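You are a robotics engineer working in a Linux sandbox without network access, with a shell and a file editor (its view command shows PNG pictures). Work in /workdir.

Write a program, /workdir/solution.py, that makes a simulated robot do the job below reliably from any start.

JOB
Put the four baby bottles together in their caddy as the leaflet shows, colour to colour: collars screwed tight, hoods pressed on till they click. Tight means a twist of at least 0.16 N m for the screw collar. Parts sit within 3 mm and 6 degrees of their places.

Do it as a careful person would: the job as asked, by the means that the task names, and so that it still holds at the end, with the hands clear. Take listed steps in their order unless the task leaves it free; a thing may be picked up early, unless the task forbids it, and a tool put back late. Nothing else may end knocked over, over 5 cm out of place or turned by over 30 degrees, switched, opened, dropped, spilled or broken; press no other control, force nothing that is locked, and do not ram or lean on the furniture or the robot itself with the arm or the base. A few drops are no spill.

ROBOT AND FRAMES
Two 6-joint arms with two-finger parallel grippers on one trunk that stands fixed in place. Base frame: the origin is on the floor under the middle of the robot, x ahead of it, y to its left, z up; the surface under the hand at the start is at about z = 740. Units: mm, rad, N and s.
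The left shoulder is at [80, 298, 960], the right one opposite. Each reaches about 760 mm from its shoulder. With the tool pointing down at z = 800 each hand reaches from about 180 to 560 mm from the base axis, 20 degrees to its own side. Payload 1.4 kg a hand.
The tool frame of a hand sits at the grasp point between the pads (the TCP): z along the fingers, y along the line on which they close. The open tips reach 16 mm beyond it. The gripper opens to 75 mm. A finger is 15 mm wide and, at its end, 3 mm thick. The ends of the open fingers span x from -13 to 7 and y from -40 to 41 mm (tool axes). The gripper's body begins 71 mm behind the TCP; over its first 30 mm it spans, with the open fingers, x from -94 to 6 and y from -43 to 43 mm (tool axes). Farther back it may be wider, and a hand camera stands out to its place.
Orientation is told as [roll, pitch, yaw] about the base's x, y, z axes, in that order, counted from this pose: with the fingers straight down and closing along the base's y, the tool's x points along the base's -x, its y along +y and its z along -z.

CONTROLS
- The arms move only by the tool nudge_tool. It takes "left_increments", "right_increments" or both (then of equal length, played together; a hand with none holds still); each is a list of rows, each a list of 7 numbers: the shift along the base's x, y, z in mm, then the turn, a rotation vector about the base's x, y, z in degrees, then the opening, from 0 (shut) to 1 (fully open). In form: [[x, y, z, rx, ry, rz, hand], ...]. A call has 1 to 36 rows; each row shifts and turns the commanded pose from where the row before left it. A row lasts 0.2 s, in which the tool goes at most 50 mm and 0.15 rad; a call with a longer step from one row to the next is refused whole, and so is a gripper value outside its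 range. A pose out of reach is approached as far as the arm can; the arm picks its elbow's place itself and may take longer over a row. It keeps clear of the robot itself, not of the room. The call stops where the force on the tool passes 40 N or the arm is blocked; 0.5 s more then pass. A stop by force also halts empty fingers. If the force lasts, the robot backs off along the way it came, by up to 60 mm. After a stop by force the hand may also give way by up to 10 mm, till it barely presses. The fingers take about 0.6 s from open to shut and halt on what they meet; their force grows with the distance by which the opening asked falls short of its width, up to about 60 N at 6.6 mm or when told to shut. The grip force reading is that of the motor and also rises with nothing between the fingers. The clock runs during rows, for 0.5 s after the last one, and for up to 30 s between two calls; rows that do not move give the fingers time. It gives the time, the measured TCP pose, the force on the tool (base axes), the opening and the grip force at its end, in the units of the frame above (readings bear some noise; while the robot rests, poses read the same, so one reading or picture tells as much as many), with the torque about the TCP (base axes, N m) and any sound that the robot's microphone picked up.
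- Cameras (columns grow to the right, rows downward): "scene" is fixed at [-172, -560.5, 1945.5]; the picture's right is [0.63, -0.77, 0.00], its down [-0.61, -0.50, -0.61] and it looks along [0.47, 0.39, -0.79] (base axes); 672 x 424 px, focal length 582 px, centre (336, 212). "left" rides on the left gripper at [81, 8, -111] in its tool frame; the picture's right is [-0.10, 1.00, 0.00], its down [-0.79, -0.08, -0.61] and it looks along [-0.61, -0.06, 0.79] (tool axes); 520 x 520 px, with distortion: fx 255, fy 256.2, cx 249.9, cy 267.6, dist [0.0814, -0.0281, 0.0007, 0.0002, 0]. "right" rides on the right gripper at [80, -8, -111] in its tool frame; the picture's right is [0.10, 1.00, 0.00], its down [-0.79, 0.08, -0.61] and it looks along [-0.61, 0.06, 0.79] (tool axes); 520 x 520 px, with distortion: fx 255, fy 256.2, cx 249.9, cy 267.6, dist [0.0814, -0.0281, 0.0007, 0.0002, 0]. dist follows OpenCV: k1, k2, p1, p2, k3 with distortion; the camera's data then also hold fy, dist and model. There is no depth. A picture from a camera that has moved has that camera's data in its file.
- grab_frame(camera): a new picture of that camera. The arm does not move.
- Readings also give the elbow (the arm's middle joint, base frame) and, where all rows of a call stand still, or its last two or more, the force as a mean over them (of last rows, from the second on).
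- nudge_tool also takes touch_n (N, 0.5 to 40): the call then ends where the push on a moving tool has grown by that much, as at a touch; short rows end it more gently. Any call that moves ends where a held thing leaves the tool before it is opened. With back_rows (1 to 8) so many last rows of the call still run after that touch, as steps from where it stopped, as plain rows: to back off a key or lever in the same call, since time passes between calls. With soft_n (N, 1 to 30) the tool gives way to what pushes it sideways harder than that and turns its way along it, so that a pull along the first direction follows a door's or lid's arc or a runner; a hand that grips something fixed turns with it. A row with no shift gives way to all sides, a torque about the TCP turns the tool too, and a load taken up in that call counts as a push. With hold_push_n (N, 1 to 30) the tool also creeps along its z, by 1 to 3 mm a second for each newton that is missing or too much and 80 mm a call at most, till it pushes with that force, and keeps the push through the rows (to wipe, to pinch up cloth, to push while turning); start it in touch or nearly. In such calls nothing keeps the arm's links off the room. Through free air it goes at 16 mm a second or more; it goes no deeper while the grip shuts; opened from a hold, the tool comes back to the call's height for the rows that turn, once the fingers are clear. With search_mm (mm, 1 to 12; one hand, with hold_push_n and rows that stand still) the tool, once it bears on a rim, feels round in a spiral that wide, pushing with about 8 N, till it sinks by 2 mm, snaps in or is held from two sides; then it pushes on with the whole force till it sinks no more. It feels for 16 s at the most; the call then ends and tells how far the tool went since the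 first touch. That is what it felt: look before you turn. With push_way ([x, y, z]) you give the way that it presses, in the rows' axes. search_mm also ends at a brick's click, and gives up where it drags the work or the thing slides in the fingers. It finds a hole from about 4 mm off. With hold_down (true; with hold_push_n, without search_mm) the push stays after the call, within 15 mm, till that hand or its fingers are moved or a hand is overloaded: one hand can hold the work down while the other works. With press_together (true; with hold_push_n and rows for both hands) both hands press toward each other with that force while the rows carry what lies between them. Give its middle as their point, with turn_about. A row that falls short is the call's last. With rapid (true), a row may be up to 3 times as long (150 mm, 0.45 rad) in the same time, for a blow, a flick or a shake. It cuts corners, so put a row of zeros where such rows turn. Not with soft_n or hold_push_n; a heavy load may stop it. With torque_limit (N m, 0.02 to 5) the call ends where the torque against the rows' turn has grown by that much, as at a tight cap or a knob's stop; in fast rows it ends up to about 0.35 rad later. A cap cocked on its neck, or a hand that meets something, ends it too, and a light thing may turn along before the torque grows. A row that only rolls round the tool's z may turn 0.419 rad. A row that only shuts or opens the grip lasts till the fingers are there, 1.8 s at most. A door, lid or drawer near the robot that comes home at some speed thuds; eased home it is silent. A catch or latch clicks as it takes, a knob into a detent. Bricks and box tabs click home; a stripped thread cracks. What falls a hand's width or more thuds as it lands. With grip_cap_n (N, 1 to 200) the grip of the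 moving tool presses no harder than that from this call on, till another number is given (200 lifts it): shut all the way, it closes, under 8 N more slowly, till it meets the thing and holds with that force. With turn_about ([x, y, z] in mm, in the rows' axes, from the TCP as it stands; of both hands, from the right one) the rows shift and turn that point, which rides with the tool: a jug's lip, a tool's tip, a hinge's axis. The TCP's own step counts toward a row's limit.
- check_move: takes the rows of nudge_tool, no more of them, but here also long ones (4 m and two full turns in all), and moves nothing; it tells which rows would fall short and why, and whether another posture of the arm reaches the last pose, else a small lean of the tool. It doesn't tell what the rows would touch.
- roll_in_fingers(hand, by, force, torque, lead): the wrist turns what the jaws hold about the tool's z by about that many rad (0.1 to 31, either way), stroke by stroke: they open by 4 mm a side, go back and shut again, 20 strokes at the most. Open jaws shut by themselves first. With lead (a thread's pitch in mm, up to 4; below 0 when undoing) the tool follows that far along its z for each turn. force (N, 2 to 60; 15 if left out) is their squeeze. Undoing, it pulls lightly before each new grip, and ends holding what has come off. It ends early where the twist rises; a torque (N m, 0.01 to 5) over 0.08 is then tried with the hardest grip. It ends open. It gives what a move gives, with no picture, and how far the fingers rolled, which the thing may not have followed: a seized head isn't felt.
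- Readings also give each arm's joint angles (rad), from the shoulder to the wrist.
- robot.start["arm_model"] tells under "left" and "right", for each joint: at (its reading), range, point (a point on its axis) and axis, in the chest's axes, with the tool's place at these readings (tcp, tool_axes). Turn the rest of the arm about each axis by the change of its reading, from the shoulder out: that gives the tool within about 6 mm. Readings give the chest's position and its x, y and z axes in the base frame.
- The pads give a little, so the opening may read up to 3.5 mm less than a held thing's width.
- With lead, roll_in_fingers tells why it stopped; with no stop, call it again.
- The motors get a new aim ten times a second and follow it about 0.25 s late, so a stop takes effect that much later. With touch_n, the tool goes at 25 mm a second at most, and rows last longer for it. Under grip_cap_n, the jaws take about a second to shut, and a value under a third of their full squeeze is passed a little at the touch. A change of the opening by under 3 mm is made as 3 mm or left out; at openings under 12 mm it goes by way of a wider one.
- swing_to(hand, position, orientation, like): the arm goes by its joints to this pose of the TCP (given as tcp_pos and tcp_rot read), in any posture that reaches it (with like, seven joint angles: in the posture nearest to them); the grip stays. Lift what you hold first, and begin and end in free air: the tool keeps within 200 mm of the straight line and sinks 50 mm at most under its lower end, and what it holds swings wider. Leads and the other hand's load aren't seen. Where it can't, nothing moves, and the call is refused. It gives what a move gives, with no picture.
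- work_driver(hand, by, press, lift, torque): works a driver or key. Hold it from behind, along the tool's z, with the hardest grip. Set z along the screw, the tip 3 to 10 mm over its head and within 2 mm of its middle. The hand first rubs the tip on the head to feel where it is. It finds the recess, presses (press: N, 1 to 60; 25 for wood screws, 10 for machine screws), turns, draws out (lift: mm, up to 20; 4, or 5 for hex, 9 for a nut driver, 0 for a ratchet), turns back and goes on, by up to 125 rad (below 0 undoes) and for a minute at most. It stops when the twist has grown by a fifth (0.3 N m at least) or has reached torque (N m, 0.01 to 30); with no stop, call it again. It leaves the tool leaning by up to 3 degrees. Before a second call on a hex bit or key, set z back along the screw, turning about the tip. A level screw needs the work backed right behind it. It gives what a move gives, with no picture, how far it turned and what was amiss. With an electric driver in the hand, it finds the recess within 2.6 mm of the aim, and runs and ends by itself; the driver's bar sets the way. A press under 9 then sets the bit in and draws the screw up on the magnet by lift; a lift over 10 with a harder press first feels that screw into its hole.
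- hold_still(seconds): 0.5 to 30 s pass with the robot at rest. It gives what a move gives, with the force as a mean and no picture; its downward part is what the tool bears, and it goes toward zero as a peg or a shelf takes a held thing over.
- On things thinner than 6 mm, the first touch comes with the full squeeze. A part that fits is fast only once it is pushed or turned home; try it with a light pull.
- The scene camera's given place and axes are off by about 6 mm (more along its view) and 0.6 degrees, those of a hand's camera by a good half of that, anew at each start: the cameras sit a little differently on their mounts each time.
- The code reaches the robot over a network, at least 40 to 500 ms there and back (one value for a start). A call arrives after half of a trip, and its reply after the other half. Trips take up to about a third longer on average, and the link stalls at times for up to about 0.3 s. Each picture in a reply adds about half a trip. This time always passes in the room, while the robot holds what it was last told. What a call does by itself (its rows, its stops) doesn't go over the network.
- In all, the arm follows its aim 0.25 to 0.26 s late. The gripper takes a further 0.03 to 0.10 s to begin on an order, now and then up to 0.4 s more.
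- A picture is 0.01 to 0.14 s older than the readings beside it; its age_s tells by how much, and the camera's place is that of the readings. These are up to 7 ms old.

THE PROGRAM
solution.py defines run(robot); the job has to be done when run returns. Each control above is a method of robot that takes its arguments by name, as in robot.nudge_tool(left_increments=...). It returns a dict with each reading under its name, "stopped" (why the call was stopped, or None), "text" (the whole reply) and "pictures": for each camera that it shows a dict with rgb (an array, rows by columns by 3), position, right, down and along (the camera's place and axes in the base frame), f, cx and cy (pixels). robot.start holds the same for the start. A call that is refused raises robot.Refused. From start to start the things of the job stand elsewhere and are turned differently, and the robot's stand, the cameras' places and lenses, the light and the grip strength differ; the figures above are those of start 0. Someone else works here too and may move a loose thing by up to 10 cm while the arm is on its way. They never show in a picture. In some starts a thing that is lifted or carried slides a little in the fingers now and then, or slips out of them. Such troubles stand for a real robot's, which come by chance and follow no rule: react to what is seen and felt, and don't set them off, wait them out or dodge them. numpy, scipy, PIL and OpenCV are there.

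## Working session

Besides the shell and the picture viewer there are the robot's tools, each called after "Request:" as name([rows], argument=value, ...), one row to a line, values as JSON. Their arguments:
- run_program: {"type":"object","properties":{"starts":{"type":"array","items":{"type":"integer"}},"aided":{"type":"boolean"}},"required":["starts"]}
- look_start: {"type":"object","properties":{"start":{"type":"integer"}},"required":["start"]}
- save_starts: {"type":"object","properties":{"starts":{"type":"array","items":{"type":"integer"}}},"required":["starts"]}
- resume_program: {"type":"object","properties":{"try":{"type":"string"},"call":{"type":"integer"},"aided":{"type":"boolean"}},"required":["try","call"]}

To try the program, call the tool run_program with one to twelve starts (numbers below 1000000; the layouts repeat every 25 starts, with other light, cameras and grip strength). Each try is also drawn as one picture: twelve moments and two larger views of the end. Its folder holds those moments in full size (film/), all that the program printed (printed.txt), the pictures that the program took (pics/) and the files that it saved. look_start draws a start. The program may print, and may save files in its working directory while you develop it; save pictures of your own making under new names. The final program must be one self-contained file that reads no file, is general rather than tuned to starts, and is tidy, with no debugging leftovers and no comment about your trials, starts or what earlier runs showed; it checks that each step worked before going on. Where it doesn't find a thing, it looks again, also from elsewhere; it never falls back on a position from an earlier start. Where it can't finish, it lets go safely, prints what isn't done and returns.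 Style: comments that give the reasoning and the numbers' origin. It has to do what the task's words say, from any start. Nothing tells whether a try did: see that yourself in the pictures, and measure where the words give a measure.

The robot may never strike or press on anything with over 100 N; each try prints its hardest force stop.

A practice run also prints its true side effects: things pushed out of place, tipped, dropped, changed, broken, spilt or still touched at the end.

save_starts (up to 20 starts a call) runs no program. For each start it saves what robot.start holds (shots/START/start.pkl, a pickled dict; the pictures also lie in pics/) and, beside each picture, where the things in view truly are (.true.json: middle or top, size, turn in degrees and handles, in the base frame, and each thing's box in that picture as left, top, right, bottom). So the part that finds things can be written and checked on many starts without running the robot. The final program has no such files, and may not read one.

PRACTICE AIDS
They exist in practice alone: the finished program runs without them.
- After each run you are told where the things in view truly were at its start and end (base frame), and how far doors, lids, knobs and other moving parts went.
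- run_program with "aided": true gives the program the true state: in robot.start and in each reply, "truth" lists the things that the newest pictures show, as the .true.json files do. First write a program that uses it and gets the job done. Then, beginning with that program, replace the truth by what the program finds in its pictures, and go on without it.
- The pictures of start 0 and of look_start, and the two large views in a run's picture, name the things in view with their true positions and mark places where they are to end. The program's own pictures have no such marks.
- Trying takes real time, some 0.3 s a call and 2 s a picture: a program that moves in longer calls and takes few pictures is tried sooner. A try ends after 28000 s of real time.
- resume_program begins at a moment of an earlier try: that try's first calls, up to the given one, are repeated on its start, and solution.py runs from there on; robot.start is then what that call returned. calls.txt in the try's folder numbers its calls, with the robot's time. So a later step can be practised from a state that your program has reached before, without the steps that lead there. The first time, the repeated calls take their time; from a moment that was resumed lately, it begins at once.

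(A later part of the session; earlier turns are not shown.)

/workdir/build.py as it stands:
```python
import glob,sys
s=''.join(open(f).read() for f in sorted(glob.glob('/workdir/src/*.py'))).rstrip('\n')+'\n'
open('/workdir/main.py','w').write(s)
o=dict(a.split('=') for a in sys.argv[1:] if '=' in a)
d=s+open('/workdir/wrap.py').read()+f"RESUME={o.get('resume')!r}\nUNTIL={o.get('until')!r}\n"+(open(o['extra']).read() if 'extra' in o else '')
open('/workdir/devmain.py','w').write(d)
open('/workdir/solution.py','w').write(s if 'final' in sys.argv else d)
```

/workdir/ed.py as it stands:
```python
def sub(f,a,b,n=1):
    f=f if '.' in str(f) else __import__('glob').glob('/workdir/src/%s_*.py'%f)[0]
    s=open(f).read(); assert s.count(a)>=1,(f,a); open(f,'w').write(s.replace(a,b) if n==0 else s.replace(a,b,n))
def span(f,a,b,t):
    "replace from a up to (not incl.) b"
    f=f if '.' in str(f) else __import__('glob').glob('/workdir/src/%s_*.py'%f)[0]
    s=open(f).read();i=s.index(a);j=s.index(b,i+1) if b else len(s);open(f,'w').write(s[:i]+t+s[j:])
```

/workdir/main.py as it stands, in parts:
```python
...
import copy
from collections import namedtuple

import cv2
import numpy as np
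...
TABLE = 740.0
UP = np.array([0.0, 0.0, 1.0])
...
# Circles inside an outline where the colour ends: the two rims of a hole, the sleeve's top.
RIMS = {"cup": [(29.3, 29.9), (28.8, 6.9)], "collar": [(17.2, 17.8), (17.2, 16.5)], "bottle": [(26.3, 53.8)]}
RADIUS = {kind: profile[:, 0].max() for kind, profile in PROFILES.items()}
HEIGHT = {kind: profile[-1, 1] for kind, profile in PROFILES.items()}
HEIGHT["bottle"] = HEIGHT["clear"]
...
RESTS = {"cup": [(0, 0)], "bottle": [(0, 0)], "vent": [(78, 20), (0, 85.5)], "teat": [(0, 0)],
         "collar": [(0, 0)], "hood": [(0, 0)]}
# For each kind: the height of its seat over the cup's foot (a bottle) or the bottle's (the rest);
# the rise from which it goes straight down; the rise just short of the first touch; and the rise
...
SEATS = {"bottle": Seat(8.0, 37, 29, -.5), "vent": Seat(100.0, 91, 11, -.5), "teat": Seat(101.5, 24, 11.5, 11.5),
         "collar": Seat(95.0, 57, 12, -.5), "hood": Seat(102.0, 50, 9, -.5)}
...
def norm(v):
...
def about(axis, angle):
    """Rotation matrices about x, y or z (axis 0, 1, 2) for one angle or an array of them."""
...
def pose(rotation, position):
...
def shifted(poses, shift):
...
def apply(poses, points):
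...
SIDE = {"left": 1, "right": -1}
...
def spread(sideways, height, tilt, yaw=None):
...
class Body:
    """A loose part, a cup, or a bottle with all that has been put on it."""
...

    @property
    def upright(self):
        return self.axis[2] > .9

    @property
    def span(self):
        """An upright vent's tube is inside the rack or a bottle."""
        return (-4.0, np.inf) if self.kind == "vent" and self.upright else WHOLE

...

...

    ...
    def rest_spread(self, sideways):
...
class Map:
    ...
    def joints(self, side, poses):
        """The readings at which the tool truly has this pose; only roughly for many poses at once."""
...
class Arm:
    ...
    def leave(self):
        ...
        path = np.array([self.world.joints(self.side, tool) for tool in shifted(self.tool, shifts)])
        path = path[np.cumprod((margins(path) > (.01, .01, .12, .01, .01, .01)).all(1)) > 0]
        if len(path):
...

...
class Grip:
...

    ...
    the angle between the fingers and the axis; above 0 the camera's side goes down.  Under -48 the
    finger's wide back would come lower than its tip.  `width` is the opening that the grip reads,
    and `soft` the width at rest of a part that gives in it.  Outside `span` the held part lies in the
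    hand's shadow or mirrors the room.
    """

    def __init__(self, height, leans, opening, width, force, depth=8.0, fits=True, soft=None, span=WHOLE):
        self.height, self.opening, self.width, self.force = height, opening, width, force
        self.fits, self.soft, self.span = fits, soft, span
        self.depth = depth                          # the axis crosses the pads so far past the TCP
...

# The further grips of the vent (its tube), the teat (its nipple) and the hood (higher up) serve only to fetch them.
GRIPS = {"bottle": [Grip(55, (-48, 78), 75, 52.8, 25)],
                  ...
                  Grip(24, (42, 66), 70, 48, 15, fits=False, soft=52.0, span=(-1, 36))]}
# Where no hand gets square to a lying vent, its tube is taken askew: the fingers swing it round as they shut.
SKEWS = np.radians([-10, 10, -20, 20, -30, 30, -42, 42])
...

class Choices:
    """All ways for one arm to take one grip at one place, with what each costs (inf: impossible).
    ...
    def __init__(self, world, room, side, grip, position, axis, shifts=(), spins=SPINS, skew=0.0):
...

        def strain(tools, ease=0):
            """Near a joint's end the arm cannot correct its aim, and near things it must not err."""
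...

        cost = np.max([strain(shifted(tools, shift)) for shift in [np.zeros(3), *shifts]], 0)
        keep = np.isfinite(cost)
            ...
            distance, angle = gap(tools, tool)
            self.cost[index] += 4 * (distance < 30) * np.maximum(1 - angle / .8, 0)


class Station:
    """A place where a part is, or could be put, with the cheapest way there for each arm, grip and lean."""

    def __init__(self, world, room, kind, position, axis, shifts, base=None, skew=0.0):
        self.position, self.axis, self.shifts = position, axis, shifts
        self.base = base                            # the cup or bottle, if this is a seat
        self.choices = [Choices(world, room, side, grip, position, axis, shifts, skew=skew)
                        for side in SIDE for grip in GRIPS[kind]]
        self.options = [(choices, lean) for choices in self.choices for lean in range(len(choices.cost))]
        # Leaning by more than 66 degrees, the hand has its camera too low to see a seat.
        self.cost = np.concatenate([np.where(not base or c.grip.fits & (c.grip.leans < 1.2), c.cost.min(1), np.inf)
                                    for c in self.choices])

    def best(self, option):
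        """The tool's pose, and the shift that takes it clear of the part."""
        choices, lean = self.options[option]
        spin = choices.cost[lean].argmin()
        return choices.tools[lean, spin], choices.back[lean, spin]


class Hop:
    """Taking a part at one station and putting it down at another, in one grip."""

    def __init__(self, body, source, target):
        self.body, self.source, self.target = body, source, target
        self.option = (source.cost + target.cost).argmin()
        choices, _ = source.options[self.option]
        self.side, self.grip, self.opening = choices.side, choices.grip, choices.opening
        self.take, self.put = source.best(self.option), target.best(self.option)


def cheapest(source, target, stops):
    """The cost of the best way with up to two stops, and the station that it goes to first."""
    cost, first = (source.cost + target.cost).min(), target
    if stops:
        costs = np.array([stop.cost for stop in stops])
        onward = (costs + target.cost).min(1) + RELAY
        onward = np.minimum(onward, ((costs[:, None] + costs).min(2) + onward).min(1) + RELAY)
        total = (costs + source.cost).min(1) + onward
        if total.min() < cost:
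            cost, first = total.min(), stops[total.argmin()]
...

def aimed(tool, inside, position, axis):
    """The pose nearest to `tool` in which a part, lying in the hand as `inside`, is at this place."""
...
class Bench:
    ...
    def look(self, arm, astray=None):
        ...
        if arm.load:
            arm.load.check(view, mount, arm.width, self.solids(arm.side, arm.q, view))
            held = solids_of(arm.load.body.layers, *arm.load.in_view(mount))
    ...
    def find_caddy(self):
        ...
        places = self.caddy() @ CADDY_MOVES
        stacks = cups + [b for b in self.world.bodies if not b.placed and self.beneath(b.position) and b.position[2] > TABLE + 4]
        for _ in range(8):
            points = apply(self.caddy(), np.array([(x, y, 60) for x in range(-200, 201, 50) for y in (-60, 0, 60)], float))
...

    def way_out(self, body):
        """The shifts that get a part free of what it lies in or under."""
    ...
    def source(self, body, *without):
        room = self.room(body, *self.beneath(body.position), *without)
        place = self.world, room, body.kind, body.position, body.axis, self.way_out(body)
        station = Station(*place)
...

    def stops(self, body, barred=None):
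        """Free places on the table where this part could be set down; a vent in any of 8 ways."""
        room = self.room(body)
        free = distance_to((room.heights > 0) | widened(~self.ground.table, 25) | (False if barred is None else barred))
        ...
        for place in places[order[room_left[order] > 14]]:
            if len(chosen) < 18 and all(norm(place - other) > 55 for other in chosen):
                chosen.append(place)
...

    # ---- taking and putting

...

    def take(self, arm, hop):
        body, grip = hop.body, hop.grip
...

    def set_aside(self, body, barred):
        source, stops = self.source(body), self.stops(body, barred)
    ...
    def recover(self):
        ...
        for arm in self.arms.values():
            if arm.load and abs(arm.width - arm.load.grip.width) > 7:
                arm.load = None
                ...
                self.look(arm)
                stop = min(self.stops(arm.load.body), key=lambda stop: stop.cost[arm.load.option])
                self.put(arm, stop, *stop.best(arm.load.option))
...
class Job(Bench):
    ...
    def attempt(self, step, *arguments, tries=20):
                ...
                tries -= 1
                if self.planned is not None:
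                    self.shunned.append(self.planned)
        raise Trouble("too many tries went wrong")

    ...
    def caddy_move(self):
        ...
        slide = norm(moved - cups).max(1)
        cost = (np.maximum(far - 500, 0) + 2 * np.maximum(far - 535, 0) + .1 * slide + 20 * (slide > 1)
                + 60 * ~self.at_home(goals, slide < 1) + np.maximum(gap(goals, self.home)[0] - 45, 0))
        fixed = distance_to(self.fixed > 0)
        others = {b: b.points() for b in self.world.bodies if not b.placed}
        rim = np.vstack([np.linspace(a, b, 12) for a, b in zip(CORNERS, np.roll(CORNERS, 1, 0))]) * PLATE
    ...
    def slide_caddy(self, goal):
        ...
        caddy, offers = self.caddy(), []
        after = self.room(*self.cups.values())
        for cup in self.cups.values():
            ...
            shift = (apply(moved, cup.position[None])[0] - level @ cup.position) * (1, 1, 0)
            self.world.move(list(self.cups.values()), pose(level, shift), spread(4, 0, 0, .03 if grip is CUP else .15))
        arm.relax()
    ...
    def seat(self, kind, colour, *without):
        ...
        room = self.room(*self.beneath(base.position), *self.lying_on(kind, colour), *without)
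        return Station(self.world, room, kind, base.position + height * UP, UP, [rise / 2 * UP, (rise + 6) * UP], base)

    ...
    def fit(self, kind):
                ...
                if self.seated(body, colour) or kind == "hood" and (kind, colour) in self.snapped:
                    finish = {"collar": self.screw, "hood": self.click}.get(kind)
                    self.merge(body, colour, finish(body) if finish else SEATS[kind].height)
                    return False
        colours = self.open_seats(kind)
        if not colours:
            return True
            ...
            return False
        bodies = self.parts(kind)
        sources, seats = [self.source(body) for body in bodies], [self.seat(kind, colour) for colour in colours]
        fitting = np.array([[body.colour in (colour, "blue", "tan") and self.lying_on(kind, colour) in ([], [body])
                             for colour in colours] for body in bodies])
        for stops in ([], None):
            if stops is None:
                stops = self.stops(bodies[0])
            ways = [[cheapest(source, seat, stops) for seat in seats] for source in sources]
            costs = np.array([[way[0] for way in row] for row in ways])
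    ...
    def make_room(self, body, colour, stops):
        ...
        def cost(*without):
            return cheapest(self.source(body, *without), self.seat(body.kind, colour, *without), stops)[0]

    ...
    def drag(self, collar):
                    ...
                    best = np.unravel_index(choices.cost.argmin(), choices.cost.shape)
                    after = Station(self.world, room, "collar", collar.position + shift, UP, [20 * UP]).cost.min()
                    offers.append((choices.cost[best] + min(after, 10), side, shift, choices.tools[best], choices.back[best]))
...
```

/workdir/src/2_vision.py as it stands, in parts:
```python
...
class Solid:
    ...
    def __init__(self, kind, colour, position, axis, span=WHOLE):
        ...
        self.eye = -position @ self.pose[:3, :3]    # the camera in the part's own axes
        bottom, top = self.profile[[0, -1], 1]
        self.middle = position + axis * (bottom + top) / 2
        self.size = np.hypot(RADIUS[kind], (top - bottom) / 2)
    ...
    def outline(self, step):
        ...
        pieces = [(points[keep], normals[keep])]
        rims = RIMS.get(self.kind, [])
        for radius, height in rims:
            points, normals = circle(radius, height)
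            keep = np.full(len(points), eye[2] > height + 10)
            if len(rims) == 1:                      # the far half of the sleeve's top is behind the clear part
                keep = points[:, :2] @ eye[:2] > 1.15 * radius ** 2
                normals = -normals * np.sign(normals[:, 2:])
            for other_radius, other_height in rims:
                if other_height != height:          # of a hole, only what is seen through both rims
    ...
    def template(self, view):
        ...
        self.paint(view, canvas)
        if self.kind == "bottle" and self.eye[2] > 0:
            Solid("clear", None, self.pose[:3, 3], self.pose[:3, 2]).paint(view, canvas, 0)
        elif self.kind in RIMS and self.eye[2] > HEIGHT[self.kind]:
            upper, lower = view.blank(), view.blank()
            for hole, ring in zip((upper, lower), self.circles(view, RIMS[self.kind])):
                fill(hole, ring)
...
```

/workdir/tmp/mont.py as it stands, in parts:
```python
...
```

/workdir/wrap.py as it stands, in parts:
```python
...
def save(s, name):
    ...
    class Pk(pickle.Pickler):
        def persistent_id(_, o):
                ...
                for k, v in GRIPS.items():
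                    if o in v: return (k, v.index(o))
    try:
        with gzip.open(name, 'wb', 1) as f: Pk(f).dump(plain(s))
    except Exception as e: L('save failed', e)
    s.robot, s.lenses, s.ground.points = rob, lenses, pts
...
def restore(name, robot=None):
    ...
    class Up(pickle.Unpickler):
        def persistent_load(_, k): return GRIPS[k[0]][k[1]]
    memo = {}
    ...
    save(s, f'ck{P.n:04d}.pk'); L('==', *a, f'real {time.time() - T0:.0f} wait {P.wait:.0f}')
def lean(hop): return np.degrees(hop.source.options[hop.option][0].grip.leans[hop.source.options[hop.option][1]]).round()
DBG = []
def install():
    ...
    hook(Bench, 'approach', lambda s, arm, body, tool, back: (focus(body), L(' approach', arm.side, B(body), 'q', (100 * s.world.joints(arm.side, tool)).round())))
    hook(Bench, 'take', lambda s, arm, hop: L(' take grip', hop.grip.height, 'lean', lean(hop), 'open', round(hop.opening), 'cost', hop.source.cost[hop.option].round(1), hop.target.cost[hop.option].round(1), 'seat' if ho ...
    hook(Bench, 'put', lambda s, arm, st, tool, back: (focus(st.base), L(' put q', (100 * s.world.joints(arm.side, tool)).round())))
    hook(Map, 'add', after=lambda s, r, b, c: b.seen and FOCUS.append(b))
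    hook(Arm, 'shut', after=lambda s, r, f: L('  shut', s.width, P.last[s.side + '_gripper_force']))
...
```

```bash
cd /workdir && cat > tmp/e5.py <<'EOF'
from ed import *
sub(1,'from collections import namedtuple\n','from collections import namedtuple\nfrom functools import cached_property\n')
sub(1,'''# For each kind: the height of its seat''','''# The angle at which a part lies once it has tipped over, and one from which it still falls back upright:
# two thirds of where its weight comes over its rim.
TIPPED = {"bottle": (90, 14), "teat": (136, 36), "collar": (180, 50), "hood": (99, 28)}
# For each kind: the height of its seat''')
sub(1,'''RIMS = {"cup": [(29.3, 29.9), (28.8, 6.9)], "collar": [(17.2, 17.8), (17.2, 16.5)], "bottle": [(26.3, 53.8)]}
''','''RIMS = {"cup": [(29.3, 29.9), (28.8, 6.9)], "collar": [(17.2, 17.8), (17.2, 16.5)], "bottle": [(26.3, 53.8)]}
RIMS_FROM_BELOW = {"collar": [(23.0, 0.0), (17.2, 16.5)]}
''')
sub(2,'''        bottom, top = self.profile[[0, -1], 1]
''','''        self.rims = (RIMS if self.eye[2] > 0 else RIMS_FROM_BELOW).get(kind, [])
        bottom, top = self.profile[[0, -1], 1]
''')
sub(2,'''        rims = RIMS.get(self.kind, [])
        for radius, height in rims:
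            points, normals = circle(radius, height)
            keep = np.full(len(points), eye[2] > height + 10)
            if len(rims) == 1:                      # the far''','''        for radius, height in self.rims:
            points, normals = circle(radius, height)
            keep = np.full(len(points), not -10 < eye[2] < height + 10)
            if self.kind == "bottle":               # the far''')
sub(2,'for other_radius, other_height in rims:','for other_radius, other_height in self.rims:')
sub(2,'''        elif self.kind in RIMS and self.eye[2] > HEIGHT[self.kind]:''','''        elif self.rims and not 0 < self.eye[2] < HEIGHT[self.kind]:''')
sub(2,'self.circles(view, RIMS[self.kind])','self.circles(view, self.rims)')
# the sleeve's top is seen from below as well
sub(1,'RIMS_FROM_BELOW = {"collar": [(23.0, 0.0), (17.2, 16.5)]}','RIMS_FROM_BELOW = {"collar": [(23.0, 0.0), (17.2, 16.5)], "bottle": RIMS["bottle"]}')
sub(2,'''        if self.kind == "bottle" and self.eye[2] > 0:
            Solid("clear", None, self.pose[:3, 3], self.pose[:3, 2]).paint(view, canvas, 0)
''','''        if self.kind == "bottle":
            if self.eye[2] > 0:
                Solid("clear", None, self.pose[:3, 3], self.pose[:3, 2]).paint(view, canvas, 0)
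''')

sub(3,'''    @property
    def span(self):''','''    @property
    def tipped(self):
        """Whether it has fallen over.  A vent lies about anyway."""
        return self.kind != "vent" and self.axis[2] < .7

    @property
    def span(self):''')

sub(6,'''    finger's wide back would come lower than its tip.  `width` is the opening that the grip reads,
    and `soft` the width at rest of a part that gives in it.  Outside `span` the held part lies in the
    hand's shadow or mirrors the room.''','''    finger's wide back would come lower than its tip.  `width` is the opening that the grip reads, give
    or take `slack`, and `soft` the width at rest of a part that gives in it.  Outside `span` the held
    part lies in the hand's shadow or mirrors the room.''')
sub(6,'fits=True, soft=None, span=WHOLE):','fits=True, soft=None, span=WHOLE, slack=4.5):')
sub(6,'self.fits, self.soft, self.span = fits, soft, span','self.fits, self.soft, self.span, self.slack = fits, soft, span, slack')
span(6,'# The further grips of the vent','# Where no hand gets square','''# The further grips (the bottle's neck, the vent's tube, the teat's nipple, the hood higher up) serve only to fetch.
GRIPS = {"bottle": [Grip(55, (-48, 78), 75, 52.8, 25), Grip(87, (66, 84), 64, 42, 25, 10, fits=False)],
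         "vent": [Grip(2.7, (-48, 84), 36, 23.4, 15), Grip(-28, (-132, -78), 21, 8.5, 15, 11, fits=False),
                  Grip(-46, (-126, -36, 84, 126), 22, 8.5, 15, 11, fits=False)],
         "teat": [Grip(4.5, (-48, 66), 52, 28, 7, soft=33.8, span=(-1, 16), slack=7),
                  Grip(26, (30, 72), 34, 9, 8, 10, fits=False, soft=12.0)],
         "collar": [Grip(3, (-48, 60), 72, 52.5, 25)],
         "hood": [Grip(5, (-48, 66), 72, 50.5, 15, soft=54.7, span=(-1, 36)),
                  Grip(24, (42, 66), 70, 48, 15, fits=False, soft=52.0, span=(-1, 36))]}
# A part that has tipped over is taken round its middle, from any side.
RIGHTING = {"bottle": [Grip(38, (-174, 180), 75, 52.8, 25, fits=False)],
            "teat": [Grip(2, (-174, 180), 60, 30, 7, fits=False, soft=38.0, slack=10)],
            "collar": [Grip(-2, (-174, 180), 72, 52.5, 25, fits=False)],
            "hood": [Grip(8, (-174, 180), 72, 50, 15, fits=False, soft=54.0, slack=6)]}
''')
span(6,'        def strain(tools, ease=0):','        cost = np.max([strain','''        # What is already in the hand may lie a little off the plan, and there is no other grip to choose.
        least_elbow, least_rest, least_clear = (.17, .03, 1) if isinstance(grip, Load) else (.2, .05, 3)

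        def strain(tools):
            """Near a joint's end the arm cannot correct its aim, and near things it must not err."""
            postures = world.joints(side, tools)
            left = margins(postures)
            elbow, rest = left[:, 2], np.delete(left, 2, 1).min(1)
            clear = room.clearance(side, np.nan_to_num(postures), self.opening)
            cost = (np.maximum(.6 - elbow, 0) / .3) ** 2 + (np.maximum(.35 - elbow, 0) / .06) ** 2
            cost += (np.maximum(.2 - rest, 0) / .15) ** 2 + (np.maximum(12 - clear, 0) / 5) ** 2
            return np.where((elbow > least_elbow) & (rest > least_rest) & (clear >= least_clear), cost, np.inf)

''')
sub(6,'''            self.cost[index] += 4 * (distance < 30) * np.maximum(1 - angle / .8, 0)
''','''            self.cost[index] += 4 * (distance < 30) * np.maximum(1 - angle / .8, 0)

    def best(self, lean):
        """For a lean: the least cost, the tool's pose, and the shift that takes it clear of the part."""
        spin = self.cost[lean].argmin()
        return self.cost[lean, spin], self.tools[lean, spin], self.back[lean, spin]
''')
span(6,'class Station:','def aimed(','''class Station:
    """A place where a part is, or could be put, with the cheapest way there for each arm, grip and lean."""

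    def __init__(self, world, room, grips, position, axis, shifts, base=None, skew=0.0):
        self.world, self.room, self.grips = world, room, grips
        self.position, self.axis, self.shifts, self.skew = position, axis, shifts, skew
        self.base = base                            # the cup or bottle, if this is a seat

    def choices(self, side, grip):
        choices = Choices(self.world, self.room, side, grip, self.position, self.axis, self.shifts, skew=self.skew)
        if self.base:                               # leaning by more than 66 degrees, the camera is too low to see a seat
            choices.cost[(grip.leans > 1.2 + .1 * isinstance(grip, Load)) | (not grip.fits)] = np.inf
        return choices

    @cached_property
    def options(self):
        ways = [self.choices(side, grip) for side in SIDE for grip in self.grips]
        return [(choices, lean) for choices in ways for lean in range(len(choices.cost))]

    @cached_property
    def cost(self):
        return np.array([choices.cost[lean].min() for choices, lean in self.options])

    def way(self, arm):
        """The best way here for the part in this arm's hand, as it lies there now."""
        return self.choices(arm.side, arm.load).best(0)


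def cheapest(source, targets, stops):
    """The cost of the best way to one of the targets with up to two stops, and the station that it goes to first."""
    ends = np.array([target.cost for target in targets])
    totals = (source.cost + ends).min(1)
    if stops:
        costs = np.array([stop.cost for stop in stops])
        onward = (costs + ends.min(0)).min(1) + RELAY
        onward = np.minimum(onward, ((costs[:, None] + costs).min(2) + onward).min(1) + RELAY)
        totals = np.r_[totals, (costs + source.cost).min(1) + onward]
    return totals.min(), (targets + stops)[totals.argmin()]


''')

sub(7,'arm.load.check(view, mount, arm.width, self.solids','arm.load.check(view, mount, arm.width, arm.tool[2, :3], self.solids')
sub(7,'''        stacks = cups + [b for b in self.world.bodies if not b.placed and self.beneath(b.position) and b.position[2] > TABLE + 4]
''','''        stacks = self.stacks()
''')
sub(7,'''    def way_out(self, body):''','''    def stacks(self):
        """All that moves with the caddy."""
        return [b for b in self.world.bodies if b.placed or self.beneath(b.position) and b.position[2] > TABLE + 4]

    def way_out(self, body):''')
sub(7,'place = self.world, room, body.kind, body.position','place = self.world, room, grips_for(body), body.position')
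sub(6,'''class Choices:''','''def grips_for(body):
    return (RIGHTING if body.tipped else GRIPS)[body.kind]


class Choices:''')
span(7,'    def stops(self, body, barred=None):','        room = self.room(body)','''    def stops(self, body, barred=None, tilts=None, count=18):
        """Free places on the table where this part could be set down as it lies, or at these tilts; if tilted, in 8 ways."""
''')
span(7,'            if len(chosen) < 18','    # ---- taking and putting','''            if len(chosen) < count and all(norm(place - other) > 55 for other in chosen):
                chosen.append(place)
        stations = []
        for tilt in tilts or [(TIPPED[body.kind] if body.tipped else RESTS[body.kind][0])[0]]:
            for heading in np.arange(8 if tilt % 180 else 1) * np.pi / 4:
                axis = about(2, heading) @ about(1, np.radians(tilt)) @ UP
                points = body.points((np.zeros(3), axis))
                offset = -np.r_[points.mean(0)[:2], points[:, 2].min()]
                stations += [Station(self.world, room, grips_for(body), place + offset, axis, [20 * UP])
                             for place in chosen if free[cells_of(place + offset + points)].min() > 10]
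        return stations

''')
span(7,'    def take(self, arm, hop):','    def set_aside(','''    def take(self, body, source, option):
        choices, lean = source.options[option]
        arm, grip = self.use(choices.side), choices.grip
        arm.opening = choices.opening
        self.approach(arm, body, *choices.best(lean)[1:])
        arm.shut(grip.force)
        if abs(arm.width - grip.width) > grip.slack:
            self.world.loosen(body, body.rest_spread(8))
            raise Trouble(f"the fingers closed to {arm.width:.0f} mm on the {body.colour} {body.kind}")
        arm.load, start = Load(body, grip, arm.tool), arm.tool
        self.world.remove(body)
        arm.back = source.shifts[-1]
        for shift in source.shifts:
            arm.line(shifted(start, shift), 6)
        arm.back = None
        self.look(arm)
        return arm

    def lower(self, arm, station, tool):
        """Bring the part in the hand down on a station.  False if it slid in the fingers on the way."""
        load, base, anchor = arm.load, station.base, arm.load.anchor
        height, rise, near, release = SEATS[load.body.kind] if base else (0, 20, 6, -.5)

        def goal(over):                             # a seat is where the map has it now
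            return aimed(tool, load.inside, (base.position + height * UP if base else station.position) + over * UP, station.axis)

        arm.travel(arm.joints([goal(rise + 6)])[0], self.room())
        self.look(arm)
        if load.anchor is not anchor:
            return False
        arm.settle(goal(rise), 2, 3)
        arm.back = rise * UP
        arm.settle(goal(near), 1.5, 3)
        for aside in ASIDES:
            for _ in range(4 if base else 0):
                self.look(arm)
                if load.anchor is not anchor:
                    return False
                if arm.near(shifted(goal(near), aside), .9, 1.7):
                    break
                arm.settle(shifted(goal(near), aside), .7, 1.4)
            if release == near:
                return True
            # No farther than the seat: pressed on it, a leaning hand gives way sideways.
            arm.line(shifted(arm.tool, (goal(release)[2, 3] - arm.tool[2, 3]) * UP), 3)
            if not base or arm.tool[2, 3] - goal(0)[2, 3] < 3:
                return True
            arm.line(shifted(arm.tool, (goal(near)[2, 3] - arm.tool[2, 3]) * UP), 4)
        raise Trouble(f"the {load.body.colour} {load.body.kind} does not go down on its seat")

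    def put(self, arm, station):
        """Set the part in the hand down at a station, planning for the way that it truly lies in the fingers."""
        load, base = arm.load, station.base
        kind, colour = load.body.kind, load.body.colour
        for _ in range(3):
            cost, tool, back = station.way(arm)
            if cost == np.inf:
                raise Trouble(f"the {colour} {kind} cannot be put there as it lies in the fingers")
            self.planned = tool
            if self.lower(arm, station, tool):
                break
            arm.leave()
        else:
            raise Trouble(f"the {colour} {kind} keeps sliding in the fingers")
        arm.relax()
        level = base.position[2] + SEATS[kind].height if base else station.position[2]
        body, arm.load = Body(kind, colour, np.r_[apply(arm.tool, load.inside[0][None])[0, :2], level], station.axis), None
        if kind != "vent" and not body.upright:     # it falls upright, or lies as only a tumbled part does
            body.askew = station.axis[2] < np.cos(np.radians(TIPPED[kind][1] + 1))
            body.position, body.axis = (body.position, body.axis) if body.askew else (np.r_[body.position[:2], TABLE], UP)
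        body.seen = 1
        self.world.add(body, spread(2, 2, .04) if base and kind != "bottle" else body.rest_spread(3))
        arm.open(load.grip.opening)
        arm.back = back
        arm.leave()
        self.look(arm, kind)
        if not self.sees(body):
            self.suspect(body.position)

    def put_anywhere(self, arm):
        """Set the part in the hand down on the table, as nearly as it rests as the hand can."""
        rest = RESTS[arm.load.body.kind][0][0]
        for tilt in sorted([rest, *range(12, 181, 24)], key=lambda tilt: abs(tilt - rest)):
            ways = [(stop.way(arm)[0], stop) for stop in self.stops(arm.load.body, tilts=[tilt])]
            cost, stop = min(ways, key=lambda way: way[0], default=(np.inf, None))
            if cost < np.inf:
                return self.put(arm, stop)
        raise Trouble("there is no place to set a part down")

    def carry(self, body, source, target):
        self.put(self.take(body, source, (source.cost + target.cost).argmin()), target)

    def stand_up(self, body):
        """One move towards having a tipped part upright.  It may have to be turned round or laid on its side first."""
        most = TIPPED[body.kind][1]
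        source = self.source(body)
        for tilts in ([0], [0, most / 2], [0, most / 2, most]):
            cost, first = cheapest(source, self.stops(body, tilts=tilts, count=5), self.stops(body, count=5))
            if cost < 4 * RELAY:
                break
        if cost == np.inf:
            self.inspect(body.position, body.kind)
            raise Trouble(f"there is no way to stand the {body.colour} {body.kind} up")
        self.carry(body, source, first)

''')
sub(7,'abs(arm.width - arm.load.grip.width) > 7:','abs(arm.width - arm.load.grip.width) > arm.load.grip.slack + 2.5:')
span(7,'                stop = min(self.stops(arm.load.body)',None,'''                self.put_anywhere(arm)
''')

sub(8,'''                if self.planned is not None:
                    self.shunned.append(self.planned)
''','''                # Where no plan was found at all, those that went wrong before get another chance.
                self.shunned[:] = [] if self.planned is None else self.shunned + [self.planned]
''')
span(8,'        cost = (np.maximum(far - 500, 0)','        fixed = distance_to','''        stays = np.arange(len(goals)) == 0
        cost = (np.maximum(far[:, None] - (500, 535, 548), 0) @ (1, 2, 6) + .1 * slide + 20 * ~stays
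                + 60 * ~self.at_home(goals, stays) + np.maximum(gap(goals, self.home)[0] - 45, 0))
''')
sub(8,'others = {b: b.points() for b in self.world.bodies if not b.placed}','others = {b: b.points() for b in self.world.bodies if b not in self.stacks()}')
sub(8,'self.world.move(list(self.cups.values()), pose(level, shift)','self.world.move(self.stacks(), pose(level, shift)')
sub(8,'after = self.room(*self.cups.values())','after = self.room(*self.stacks())')
sub(8,'return Station(self.world, room, kind, base.position','return Station(self.world, room, GRIPS[kind], base.position')
sub(8,'''                    finish = {"collar": self.screw, "hood": self.click}.get(kind)
                    self.merge(body, colour, finish(body) if finish else SEATS[kind].height)
                    return False
''','''                    finish = {"collar": self.screw, "hood": self.click}.get(kind)
                    if self.caddy_ready or not finish:
                        self.merge(body, colour, finish(body) if finish else SEATS[kind].height)
                        return False
''')
sub(8,'''        bodies = self.parts(kind)
        sources,''','''        bodies = self.parts(kind)
        for body in bodies:
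            if body.tipped:
                self.stand_up(body)
                return False
        sources,''')
sub(8,'cheapest(source, seat, stops) for seat','cheapest(source, [seat], stops) for seat')
sub(8,'self.seat(body.kind, colour, *without), stops)[0]','[self.seat(body.kind, colour, *without)], stops)[0]')
sub(8,'Station(self.world, room, "collar", collar.position + shift','Station(self.world, room, GRIPS["collar"], collar.position + shift')
sub(5,'margins(path) > (.01, .01, .12, .01, .01, .01)','margins(path) > (.01, .01, .18, .01, .01, .01)')

# the wrapper's hooks
span('wrap.py',"    hook(Bench, 'take'","    hook(Map, 'add'","""    hook(Bench, 'carry', lambda s, b, so, ta: setattr(P, 'target', ta))
    hook(Bench, 'take', lambda s, b, so, o: L(' take grip', so.options[o][0].grip.height, 'lean', np.degrees(so.options[o][0].grip.leans[so.options[o][1]]).round(), 'open', round(so.options[o][0].opening), 'cost', so.cost[o].round(1), P.target.cost[o].round(1), 'seat' if P.target.base else 'RELAY', P.target.position, P.target.axis), lambda s, r, *a: focus())
    hook(Bench, 'lower', lambda s, arm, st, tool: (focus(st.base), L(' put q', (100 * s.world.joints(arm.side, tool)).round(), st.position, st.axis)), lambda s, r, *a: r or L(' SLID'))
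    hook(Bench, 'stand_up', lambda s, b: L(' STAND_UP', B(b)))
""")
span('wrap.py','def lean(hop)','DBG = []','')
sub('wrap.py','''                    if o in v: return (k, v.index(o))
''','''                    if o in v: return (k, v.index(o))
                for k, v in RIGHTING.items():
                    if o in v: return (k, -1)
''')
sub('wrap.py','return GRIPS[k[0]][k[1]]','return GRIPS[k[0]][k[1]] if k[1] >= 0 else RIGHTING[k[0]][0]')
EOF
./py tmp/e5.py && python3 build.py && W=200 ./lg 053_start24 0 9999 'TROUBLE|take|approach|settle|look|shut' | grep -B14 -m1 TROUBLE | cut -c1-200
```

```text
 214 415 look r n8 | +purple bottle [508.8 -48. 748.4] t0 s6 T [-2.8 5. -0.4] tilt 0 | +blue vent [507.7 -48.6 849.2] t2 s2 T [-1.7 5.6 -0.9] tilt 0
 214 415 take grip 2.7 lean 66.0 open 36 cost 1.9 1.0 seat [536.2 27.7 848.]
 214 415 approach right blue vent [339. -324.6 761.9] t76 s4 q [-46. 106. 153. 126. 75. -97.]
 216 422 look r n6 | +blue vent [337.6 -328.3 763.1] t74 s5 T [-0.5 3.8 -3.6] tilt 73
 218 425 look r n5 | +blue vent [337.4 -329.2 763.6] t73 s6 T [-0.4 4.6 -4.1] tilt 73
 223 438 settle 5 off [0.3 1.4 5.8]
 224 438 look r n4 | +blue vent [332.6 -327.7 763.8] t73 s7 T [0.1 3.7 -4.8] tilt 72
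 229 452 settle 5 off [1.7 1. 3.4]
 230 452 look r n4 | +blue vent [332.4 -327.2 764.1] t73 s8 T [0.3 3.2 -5.1] tilt 72
 235 465 settle 5 off [1.9 0.1 3.]
 236 465 look r n3 | +blue vent [332.2 -327.4 764.4] t73 s9 T [0.5 3.4 -5.4] tilt 72
 241 479 settle 5 off [1.3 1. 3.1]
 242 479 look r n4 | +blue vent [332.1 -327.2 764.5] t73 s10 T [0.6 3.2 -5.5] tilt 72
 243 485 shut 0.0 9.7
 243 485 TROUBLE the fingers closed to 0 mm on the blue vent
```

```bash
cd /workdir && ./py mont.py 053_start24 3 216 218 224 230 242 247 2>&1 | tail -2; ./py -c "
from rp import *
Q=[eval(l) for l in open(rd('053_start24')+'/a.txt')]
for q in Q:
    if 214<=q[0]<=242: print(q[0],q[2],((np.array(q[3])-q[4])*1000).round(),(np.array(q[5])*1000).round())
" | head -24
```

```text
cv2.error: OpenCV(4.12.0) /io/opencv/modules/imgproc/src/resize.cpp:4208: error: (-215:Assertion failed) !ssize.empty() in function 'resize'

215 17 [-2. -3.  6.  4. -0. -1.] [ 1. -8.  6.  0.  2.  1.]
217 11 [-2. -8. 11. -4.  1. -2.] [ 1. -8.  6.  0.  2.  1.]
219 11 [  1.  -3.  11. -34.  20.   4.] [-0. -8.  8. -2.  1. -0.]
220 8 [ -2.   2.  11. -44.  23.   5.] [  1.  -6.  10. -18.  11.   2.]
221 8 [ -3.   6.  12. -46.  30.   3.] [ -1.  -2.  11. -20.  17.   4.]
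222 8 [ -3.   7.  14. -46.  35.   5.] [ -2.   2.  11. -20.  20.   3.]
223 8 [ -1.  13.  12. -39.  33.   8.] [ -2.   5.  13. -20.  20.   4.]
225 10 [ -0.  19.  16. -24.  43.   7.] [ -2.   9.  12. -20.  20.   6.]
226 9 [  1.  21.  17. -28.  38.  11.] [ -1.  14.  14. -20.  20.   6.]
227 9 [ -0.  24.  19. -30.  32.   9.] [ -0.  17.  16. -20.  20.   9.]
228 9 [ -0.  24.  21. -33.  31.  13.] [ -0.  20.  17. -20.  20.   9.]
229 9 [ -0.  24.  22. -30.  31.  11.] [ -0.  20.  19. -20.  20.  11.]
231 9 [  3.  27.  20. -25.  37.  14.] [ -0.  20.  20. -20.  20.  11.]
232 9 [  5.  24.  24. -30.  37.  13.] [  1.  20.  20. -20.  20.  13.]
233 9 [  4.  24.  26. -33.  32.  14.] [  3.  20.  20. -20.  20.  13.]
234 9 [  7.  27.  20. -25.  34.  21.] [  4.  20.  20. -20.  20.  13.]
235 8 [  7.  24.  24. -28.  30.  18.] [  5.  20.  20. -20.  20.  17.]
237 9 [  7.  26.  20. -30.  32.  20.] [  6.  20.  20. -20.  20.  18.]
238 9 [  6.  26.  19. -26.  30.  19.] [  7.  20.  20. -20.  20.  19.]
239 8 [  6.  25.  22. -31.  30.  22.] [  6.  20.  20. -20.  20.  19.]
240 9 [  5.  21.  24. -35.  28.  24.] [  6.  20.  20. -20.  20.  20.]
241 8 [  5.  28.  17. -23.  30.  20.] [  6.  20.  20. -20.  20.  20.]
```

```bash
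cd /workdir && ./py mont.py 053_start24 2 216 218 224 242 2>&1 | tail -2
```

```text
(no output)
```

View /workdir/tmp/a.png

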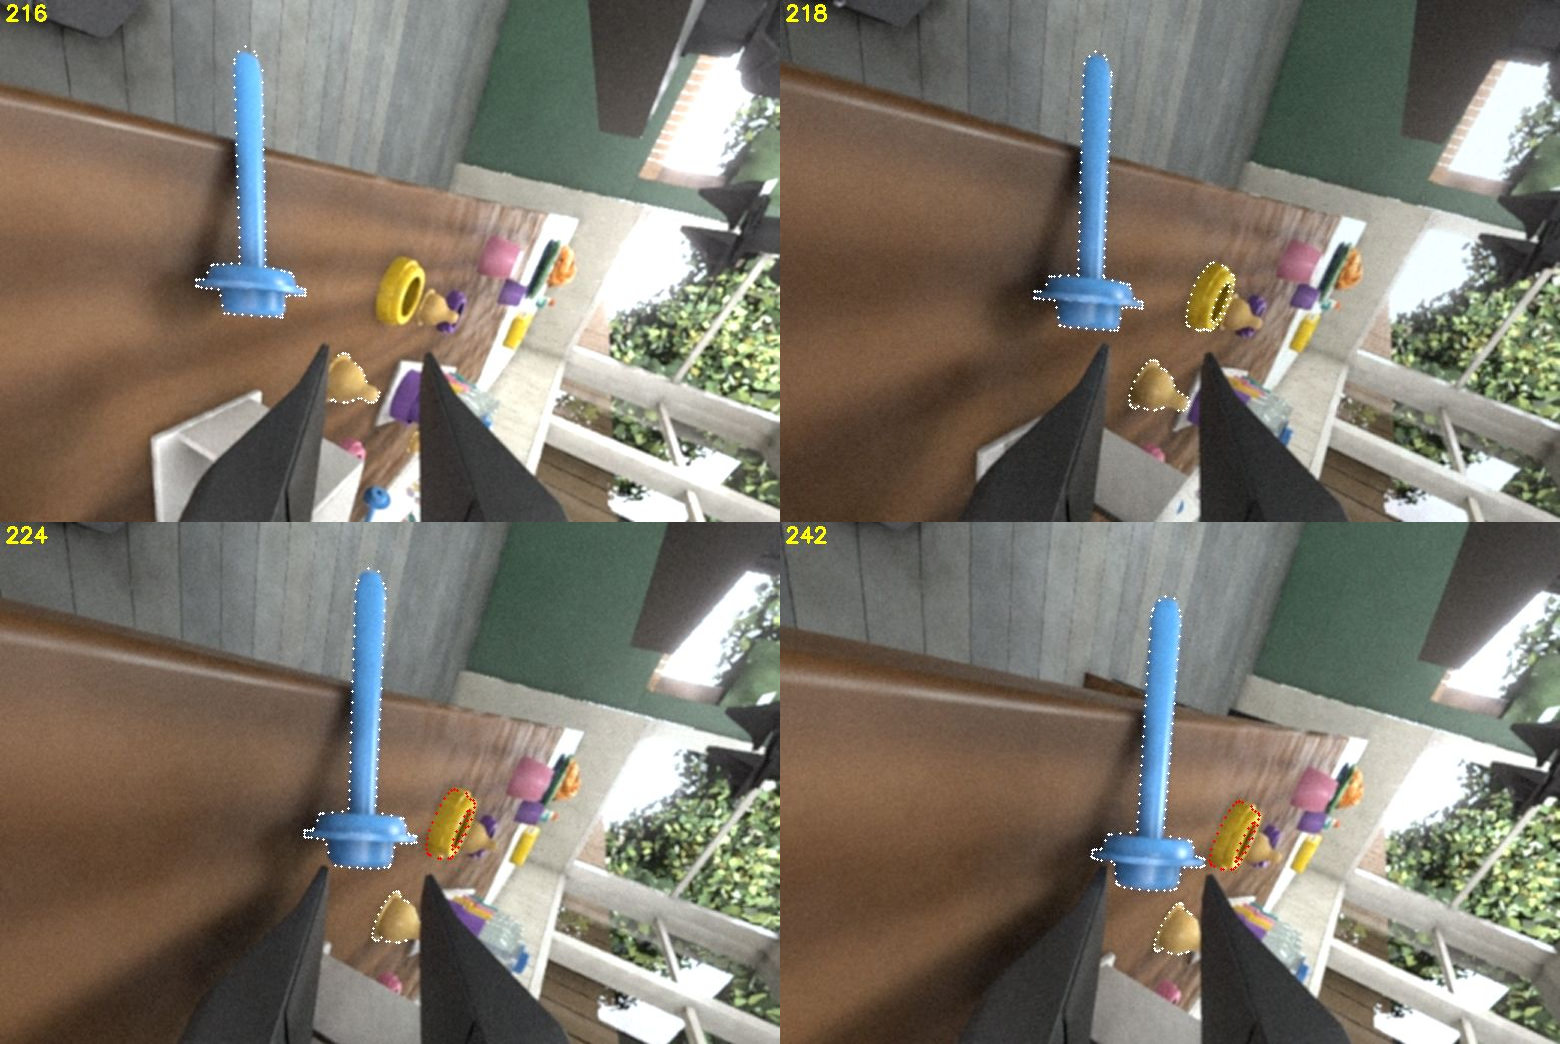

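```bash
cd /workdir && cat > tmp/j6.py <<'EOF'
from rp import *
import re
tot=[];ev=[]
for d in sorted(glob.glob('runs/05[23]_*')):
    A=[eval(l) for l in open(d+'/a.txt')];log=[(int(l.split()[0]),l) for l in open(d+'/log.txt') if l.split()[0].isdigit()]
    last=-9
    for a in A:
        rock=a[2]>=8 and abs(np.array(a[8])-a[3]-ROCKING[-2]).max()<1e-4
        if rock and not a[6] and not a[7]:
            e=abs(np.array(a[3])-a[4]);tot.append(e)
            if e[3:].max()>.024 or e[:3].max()>.024:
                if a[0]>last+6:ev.append([d[5:],a[0],[],[l for n,l in log if n<a[0] and re.search('approach|put q',l)][-1][12:60].strip()])
                ev[-1][2].append(int(e.argmax())*100+int(e.max()*1000));last=a[0]
print(len(tot),np.percentile(tot,[50,90,99,99.8],axis=0)*1000)
for e in ev:print(*e)
EOF
./py tmp/j6.py | cut -c1-170
```

```text
5517 [[ 1.52  3.5   5.54  4.51  1.86  2.  ]
 [ 4.11 10.3  16.92 13.22  5.03  5.67]
 [ 8.51 26.01 29.97 28.77 20.71 12.93]
 [21.23 54.41 38.29 50.69 43.35 24.28]]
052_start10 115 [225] put q [ 51. 100. 100.  62. 148.  -4.]
052_start10 130 [225] put q [ 51. 100. 100.  62. 148.  -4.]
052_start10 259 [229] approach right blue vent [ 550.6 -524.6  760.3]
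052_start10 302 [254] put q [ 18. 107.  94.  89.  91. 198.]
052_start10 496 [236] approach right tan teat [ 732.3 -373.2  740.8]
052_start10 557 [224] approach right yellow collar [587.9 -65.3 842.3
052_start10 573 [243] approach right yellow collar [587.9 -65.3 842.3
052_start10 621 [229] approach right yellow collar [587.9 -65.3 842.3
052_start10 658 [228] approach right yellow collar [590.8 -65.6 837.6
052_start10 681 [236] approach right yellow collar [590.8 -65.6 837.6
052_start10 710 [230, 225, 229, 230] put q [ 51.  85. 115.  51. 147.  -4.]
052_start11 97 [226] put q [ 41.  90. 114.  78. 158.   1.]
052_start11 193 [226] approach left purple bottle [650.  547.6 740.2]
052_start11 221 [224] approach right blue vent [ 673.4 -331.6  760.5]
052_start11 236 [324] put q [ 74.  83. 129.  14. 163.   4.]
052_start11 332 [224] approach left blue vent [ 483.6 -101.6  759.6]
052_start11 411 [225, 225] put q [ 41.  87. 101.  96. 158.   1.]
052_start11 560 [226] approach left tan teat [670.7  70.9 740.8] t0 s
052_start11 569 [251, 238, 225, 236, 127, 133, 239, 237, 325, 235] approach right tan teat [670.8  70.9 740.7] t0
052_start11 596 [229] approach left tan teat [671.2  71.1 740.4] t0 s
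052_start11 618 [230] approach right tan teat [671.4  70.2 739.9] t1
052_start11 625 [237] approach right tan teat [671.4  70.2 739.9] t1
052_start11 677 [228, 230] put q [  9.  93.  91. 100. 157.  -4.]
052_start11 1035 [224, 224] approach left purple collar [499.5  23.4 844. ]
052_start11 1204 [224] approach left pink collar [547.3 177.  837.5] t
052_start11 1336 [225] put q [ 24.  75. 123.  75. 158.  -2.]
052_start13 153 [228, 229] approach left teal bottle [740.3 392.9 739.4] t
052_start13 358 [227] approach right blue vent [ 599.6 -195.3  759.7]
052_start13 769 [226] approach left purple collar [560.9 220.2 836.9]
052_start14 208 [233] approach left yellow bottle [669.5 261.  740.2]
052_start14 606 [225, 224] put q [ 35.  76. 123.  64. 158.   6.]
052_start14 752 [228] approach right yellow collar [551.7 -43.9 842.6
052_start14 864 [225, 224] approach right yellow collar [551.5 -44.3 837.6
052_start15 141 [227] put q [ 66. 100.  97.  73. 150. -30.]
052_start15 225 [142, 345] put q [  58.   70.  178.   73.  157. -167.]
052_start15 422 [228] approach right tan teat [ 613.7 -302.3  740.6]
052_start15 563 [225] put q [ 58.  87. 105.  94. 186.  89.]
052_start15 880 [225] approach left teal collar [505.2 120.4 836.7] t
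052_start16 249 [224, 227, 230] put q [ 92. 118.  85.  87. 142.  18.]
052_start17 105 [224] approach right yellow cup [498.7  -2.9 739.9] t
052_start17 122 [230] approach right yellow cup [498.6  -2.6 739.9] t
052_start19 247 [326, 326, 331, 126, 331, 327] approach right blue vent [ 291.5 -299.2  759.6]
052_start19 408 [224] approach right blue vent [ 617.1 -511.1  759.8]
052_start20 524 [225] approach left pink collar [491.9  58.9 843.1] t
052_start20 592 [225, 224] approach right yellow collar [480.8 -23.9 842.6
052_start8 348 [230] approach right blue vent [ 547.7 -539.9  760. ]
052_start8 877 [225] approach right yellow collar [ 514.7 -130.1  83
052_start8 958 [226] approach right pink collar [494.6 -49.9 842.3]
052_start8 1030 [239] approach left teal collar [477.3  30.2 843.1] t
052_start9 287 [127] approach right blue vent [ 352.6 -262.1  759.9]
052_start9 378 [226] put q [ 63.  89.  99.  88. 154.  -4.]
052_start9 428 [235, 238, 231] approach left tan teat [573.8  63.5 740.1] t0 s
052_start9 833 [227] approach left yellow collar [480.8  20.1 837.9]
053_start10 148 [324] approach left yellow bottle [379.8 238.  739.9]
053_start10 238 [454, 478] put q [  99.   73.  201.   52.  222. -131.]
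053_start10 250 [447, 460, 368, 391, 554, 581] put q [  87.   65.  218.   45.  222. -149.]
053_start10 272 [520, 534] put q [ 21.  76. 201.   4. 103. 176.]
053_start10 280 [472, 509] put q [ 40.  75. 217. -41. 116. 185.]
053_start12 138 [226] put q [ 76. 109.  87.  59. 138. -30.]
053_start12 657 [224] approach right pink collar [486.6 -51.9 837.2]
053_start12 910 [227, 224] approach left teal collar [485.   33.6 837.7] t
053_start12 935 [234, 226, 226] approach right purple hood [247.4 171.1 739.7]
053_start12 1111 [226, 225] approach left teal hood [488.2  29.7 848.6] t1
053_start14 68 [227] approach right yellow cup [555.4 -41.3 739.9] t
053_start14 93 [224] put q [ 36.  96. 100.  87. 154.  -5.]
053_start14 155 [234] put q [ 67. 106.  97.  56. 194.  57.]
053_start14 252 [224, 226, 236] approach right blue vent [ 717.8 -293.4  759.7]
053_start14 427 [225] approach left tan teat [555.5  44.4 855.5] t20
053_start14 495 [229, 226, 224] put q [ 31.  88. 102.  90. 148.  -3.]
053_start14 643 [230] approach right purple collar [ 544.2 -124.5  84
053_start14 791 [238, 230] approach right yellow collar [547.9 -42.7 841.7
053_start14 919 [236, 229] approach left teal collar [554.7 121.6 843. ] t
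053_start14 933 [227] approach left teal collar [554.7 121.6 843. ] t
053_start14 1146 [237] approach left pink collar [550.4  39.1 837. ] t
053_start14 1272 [225] approach right yellow hood [548.5 -42.2 849.7]
053_start15 167 [241, 242] approach left purple bottle [803.2 324.8 740.4]
053_start16 207 [229, 228] put q [  84.   91.  117.   99.  221. -163.]
053_start16 380 [224, 228] approach right tan teat [ 769.  -292.5  740.5]
053_start17 280 [228, 225, 227, 229, 227, 237, 137, 128, 126, 125, 128] approach right blue vent [ 636.6 -344.   760. ]
053_start17 323 [225, 234, 227] approach left blue vent [ 583.8 -108.1  760.9]
053_start17 645 [124, 129, 128, 128, 126, 126, 337, 125, 125, 125, 125, 328, 225, 335, 326, 328] approach right purple collar [388.2 -62.  740.5
053_start17 899 [226] approach right pink collar [ 740.6 -188.6  740.
053_start18 294 [128, 128, 333, 128] approach right blue vent [ 371.9 -222.9  759.4]
053_start19 145 [326, 229] put q [105. 127.  71.  32. 232.  57.]
053_start21 113 [228, 224] put q [ 18.  96. 103.  92. 152. -21.]
053_start21 243 [426, 327, 326] put q [ 58.  60. 200. -41. 181.  19.]
053_start21 287 [225, 226, 226, 337, 335, 326, 336, 324, 226, 343, 231, 336, 332, 230, 344, 337] put q [ 58.  60. 200. -41. 181.  19.]
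053_start21 318 [337, 354] put q [-66.  44. 235. -62. 157.  -1.]
053_start21 326 [334, 344] put q [-18.  47. 231. -60. 163.   4.]
053_start21 336 [338, 351] put q [ 98.  53. 218. -54. 149.  -4.]
053_start21 345 [350, 375] put q [ -5.  52. 222. -56. 163.   4.]
053_start21 647 [229, 237, 225, 225] approach left tan teat [ 303.  -195.2  740.6] t
053_start21 916 [232] approach left yellow collar [509.8  46.8 837.5]
053_start21 927 [226] approach left yellow collar [509.8  46.8 837.5]
053_start21 954 [226] put q [ 73.  93. 111.  21. 151.  -6.]
053_start21 1027 [225] approach left pink collar [526.7 125.8 843.2] t
053_start21 1040 [234] approach left pink collar [528.9 126.5 837.6] t
053_start21 1303 [225, 227, 227] approach right purple hood [325.1 229.8 739.8]
053_start22 198 [124, 129, 128, 131, 133, 131, 127, 327, 131, 131, 131, 327, 130, 129, 429, 430, 127, 429] approach right blue vent [ 456.7 -381.2  759.8]
053_start22 303 [229] approach right blue vent [ 697.6 -450.1  759.5]
053_start22 400 [228] put q [ 47.  92.  95.  72. 156.  -5.]
053_start22 467 [228, 236, 227, 225, 233] approach right tan teat [ 698.4 -513.   740.8]
053_start22 617 [230] approach left teal collar [544.6  27.8 837.6] t
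053_start22 631 [241, 232] approach left teal collar [544.6  27.8 837.6] t
053_start22 642 [234] approach left teal collar [544.6  27.8 837.6] t
053_start22 680 [224] put q [ 32.  90. 103.  66. 156.  -7.]
053_start22 754 [226] approach right yellow collar [ 593.5 -128.2  83
053_start22 891 [248, 239] approach right purple collar [ 619.5 -207.1  83
053_start22 907 [234] approach right purple collar [ 619.5 -207.1  83
053_start22 920 [230, 229] approach right purple collar [ 619.5 -207.1  83
053_start22 943 [226] approach right purple collar [ 619.5 -207.1  83
053_start24 155 [237, 234] put q [ 52. 105.  90.  86. 172.  33.]
053_start24 219 [333, 343, 345, 345, 338, 443, 438, 432, 332, 431, 436, 436, 333, 433, 429, 431, 429, 331, 335, 429] approach right blue vent [ 339.  -324.6  761.9]
```

```bash
cd /workdir && W=150 ./lg 053_start17 634 672 '.' | head -12; W=150 ./lg 053_start22 190 222 '.' | head -12; ./py -c "
from rp import *
ims=[cv2.resize(cv2.imread(rd(r)+'/v%04d.jpg'%max(n for n in looks(r) if n<=k)),None,fx=.8,fy=.8) for r,k in (('053_start17',645),('053_start17',660),('053_start22',197),('053_start22',215))]
show(ims,2)"
```

```text
 635 1203 look r n7 | +yellow collar [478.7 -10.8 837.8] t0 s18a 
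 635 1203 == fit collar real 900 wait 673
 635 1203 search
 635 1203 take grip 3 lean 24.0 open 72 cost 0.2 0.1 seat [466.1 -90.6 843.5]
 635 1203 approach right purple collar [388.2 -62. 740.5] t0 s83 q [70. 64. 189. 34. 189. 96.]
 638 1210 look r n3 | +purple collar [388.2 -62. 740.5] t0 s84 
 640 1212 look r n4 | +purple collar [388.2 -62. 740.5] t0 s85 
 645 1224 settle 5 off [3.4 3. 3.2]
 646 1224 look r n1 | +purple collar [388.2 -62. 740.5] t0 s86 
 651 1237 settle 5 off [3.4 2.4 3.9]
 652 1237 look r n1 | +purple collar [388.2 -62. 740.5] t0 s87 
 657 1249 settle 5 off [1.7 2. 3.2]
 191 386 look r n6 | +teal bottle [547.4 30.1 747.9] t0 s23 T [3.6 0.9 0.1] tilt 0 | +blue vent [547.2 29.4 848.1] t0 s2 T [3.8 2.6 0.2] tilt 0
 191 386 == fit vent real 251 wait 205
 191 386 seated True [-0.3 -0.7 100.2] blue vent [547.2 29.4 848.1] t0 s2
 191 386 seated True [-0.3 -0.7 100.2] blue vent [547.2 29.4 848.1] t0 s2
 191 386 == fit vent real 251 wait 205
 191 386 search
 191 386 take grip 2.7 lean 42.0 open 36 cost 0.6 0.4 seat [619.1 -206.7 847.5]
 191 386 approach right blue vent [456.7 -381.2 759.8] t82 s4 q [21. 76. 204. 21. 228. -169.]
 193 393 look r n6 | +blue vent [457.2 -381.3 759.8] t82 s5 T [6.9 2. -0.3] tilt 82
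 195 396 look r n4 | +blue vent [457.2 -381.3 759.8] t82 s6 T [6.9 2. -0.3] tilt 82
 200 410 settle 5 off [2.6 0.4 4.5]
 201 410 look r n4 | +blue vent [457.3 -381.3 759.7] t82 s7 T [6.8 2. -0.2] tilt 82
```

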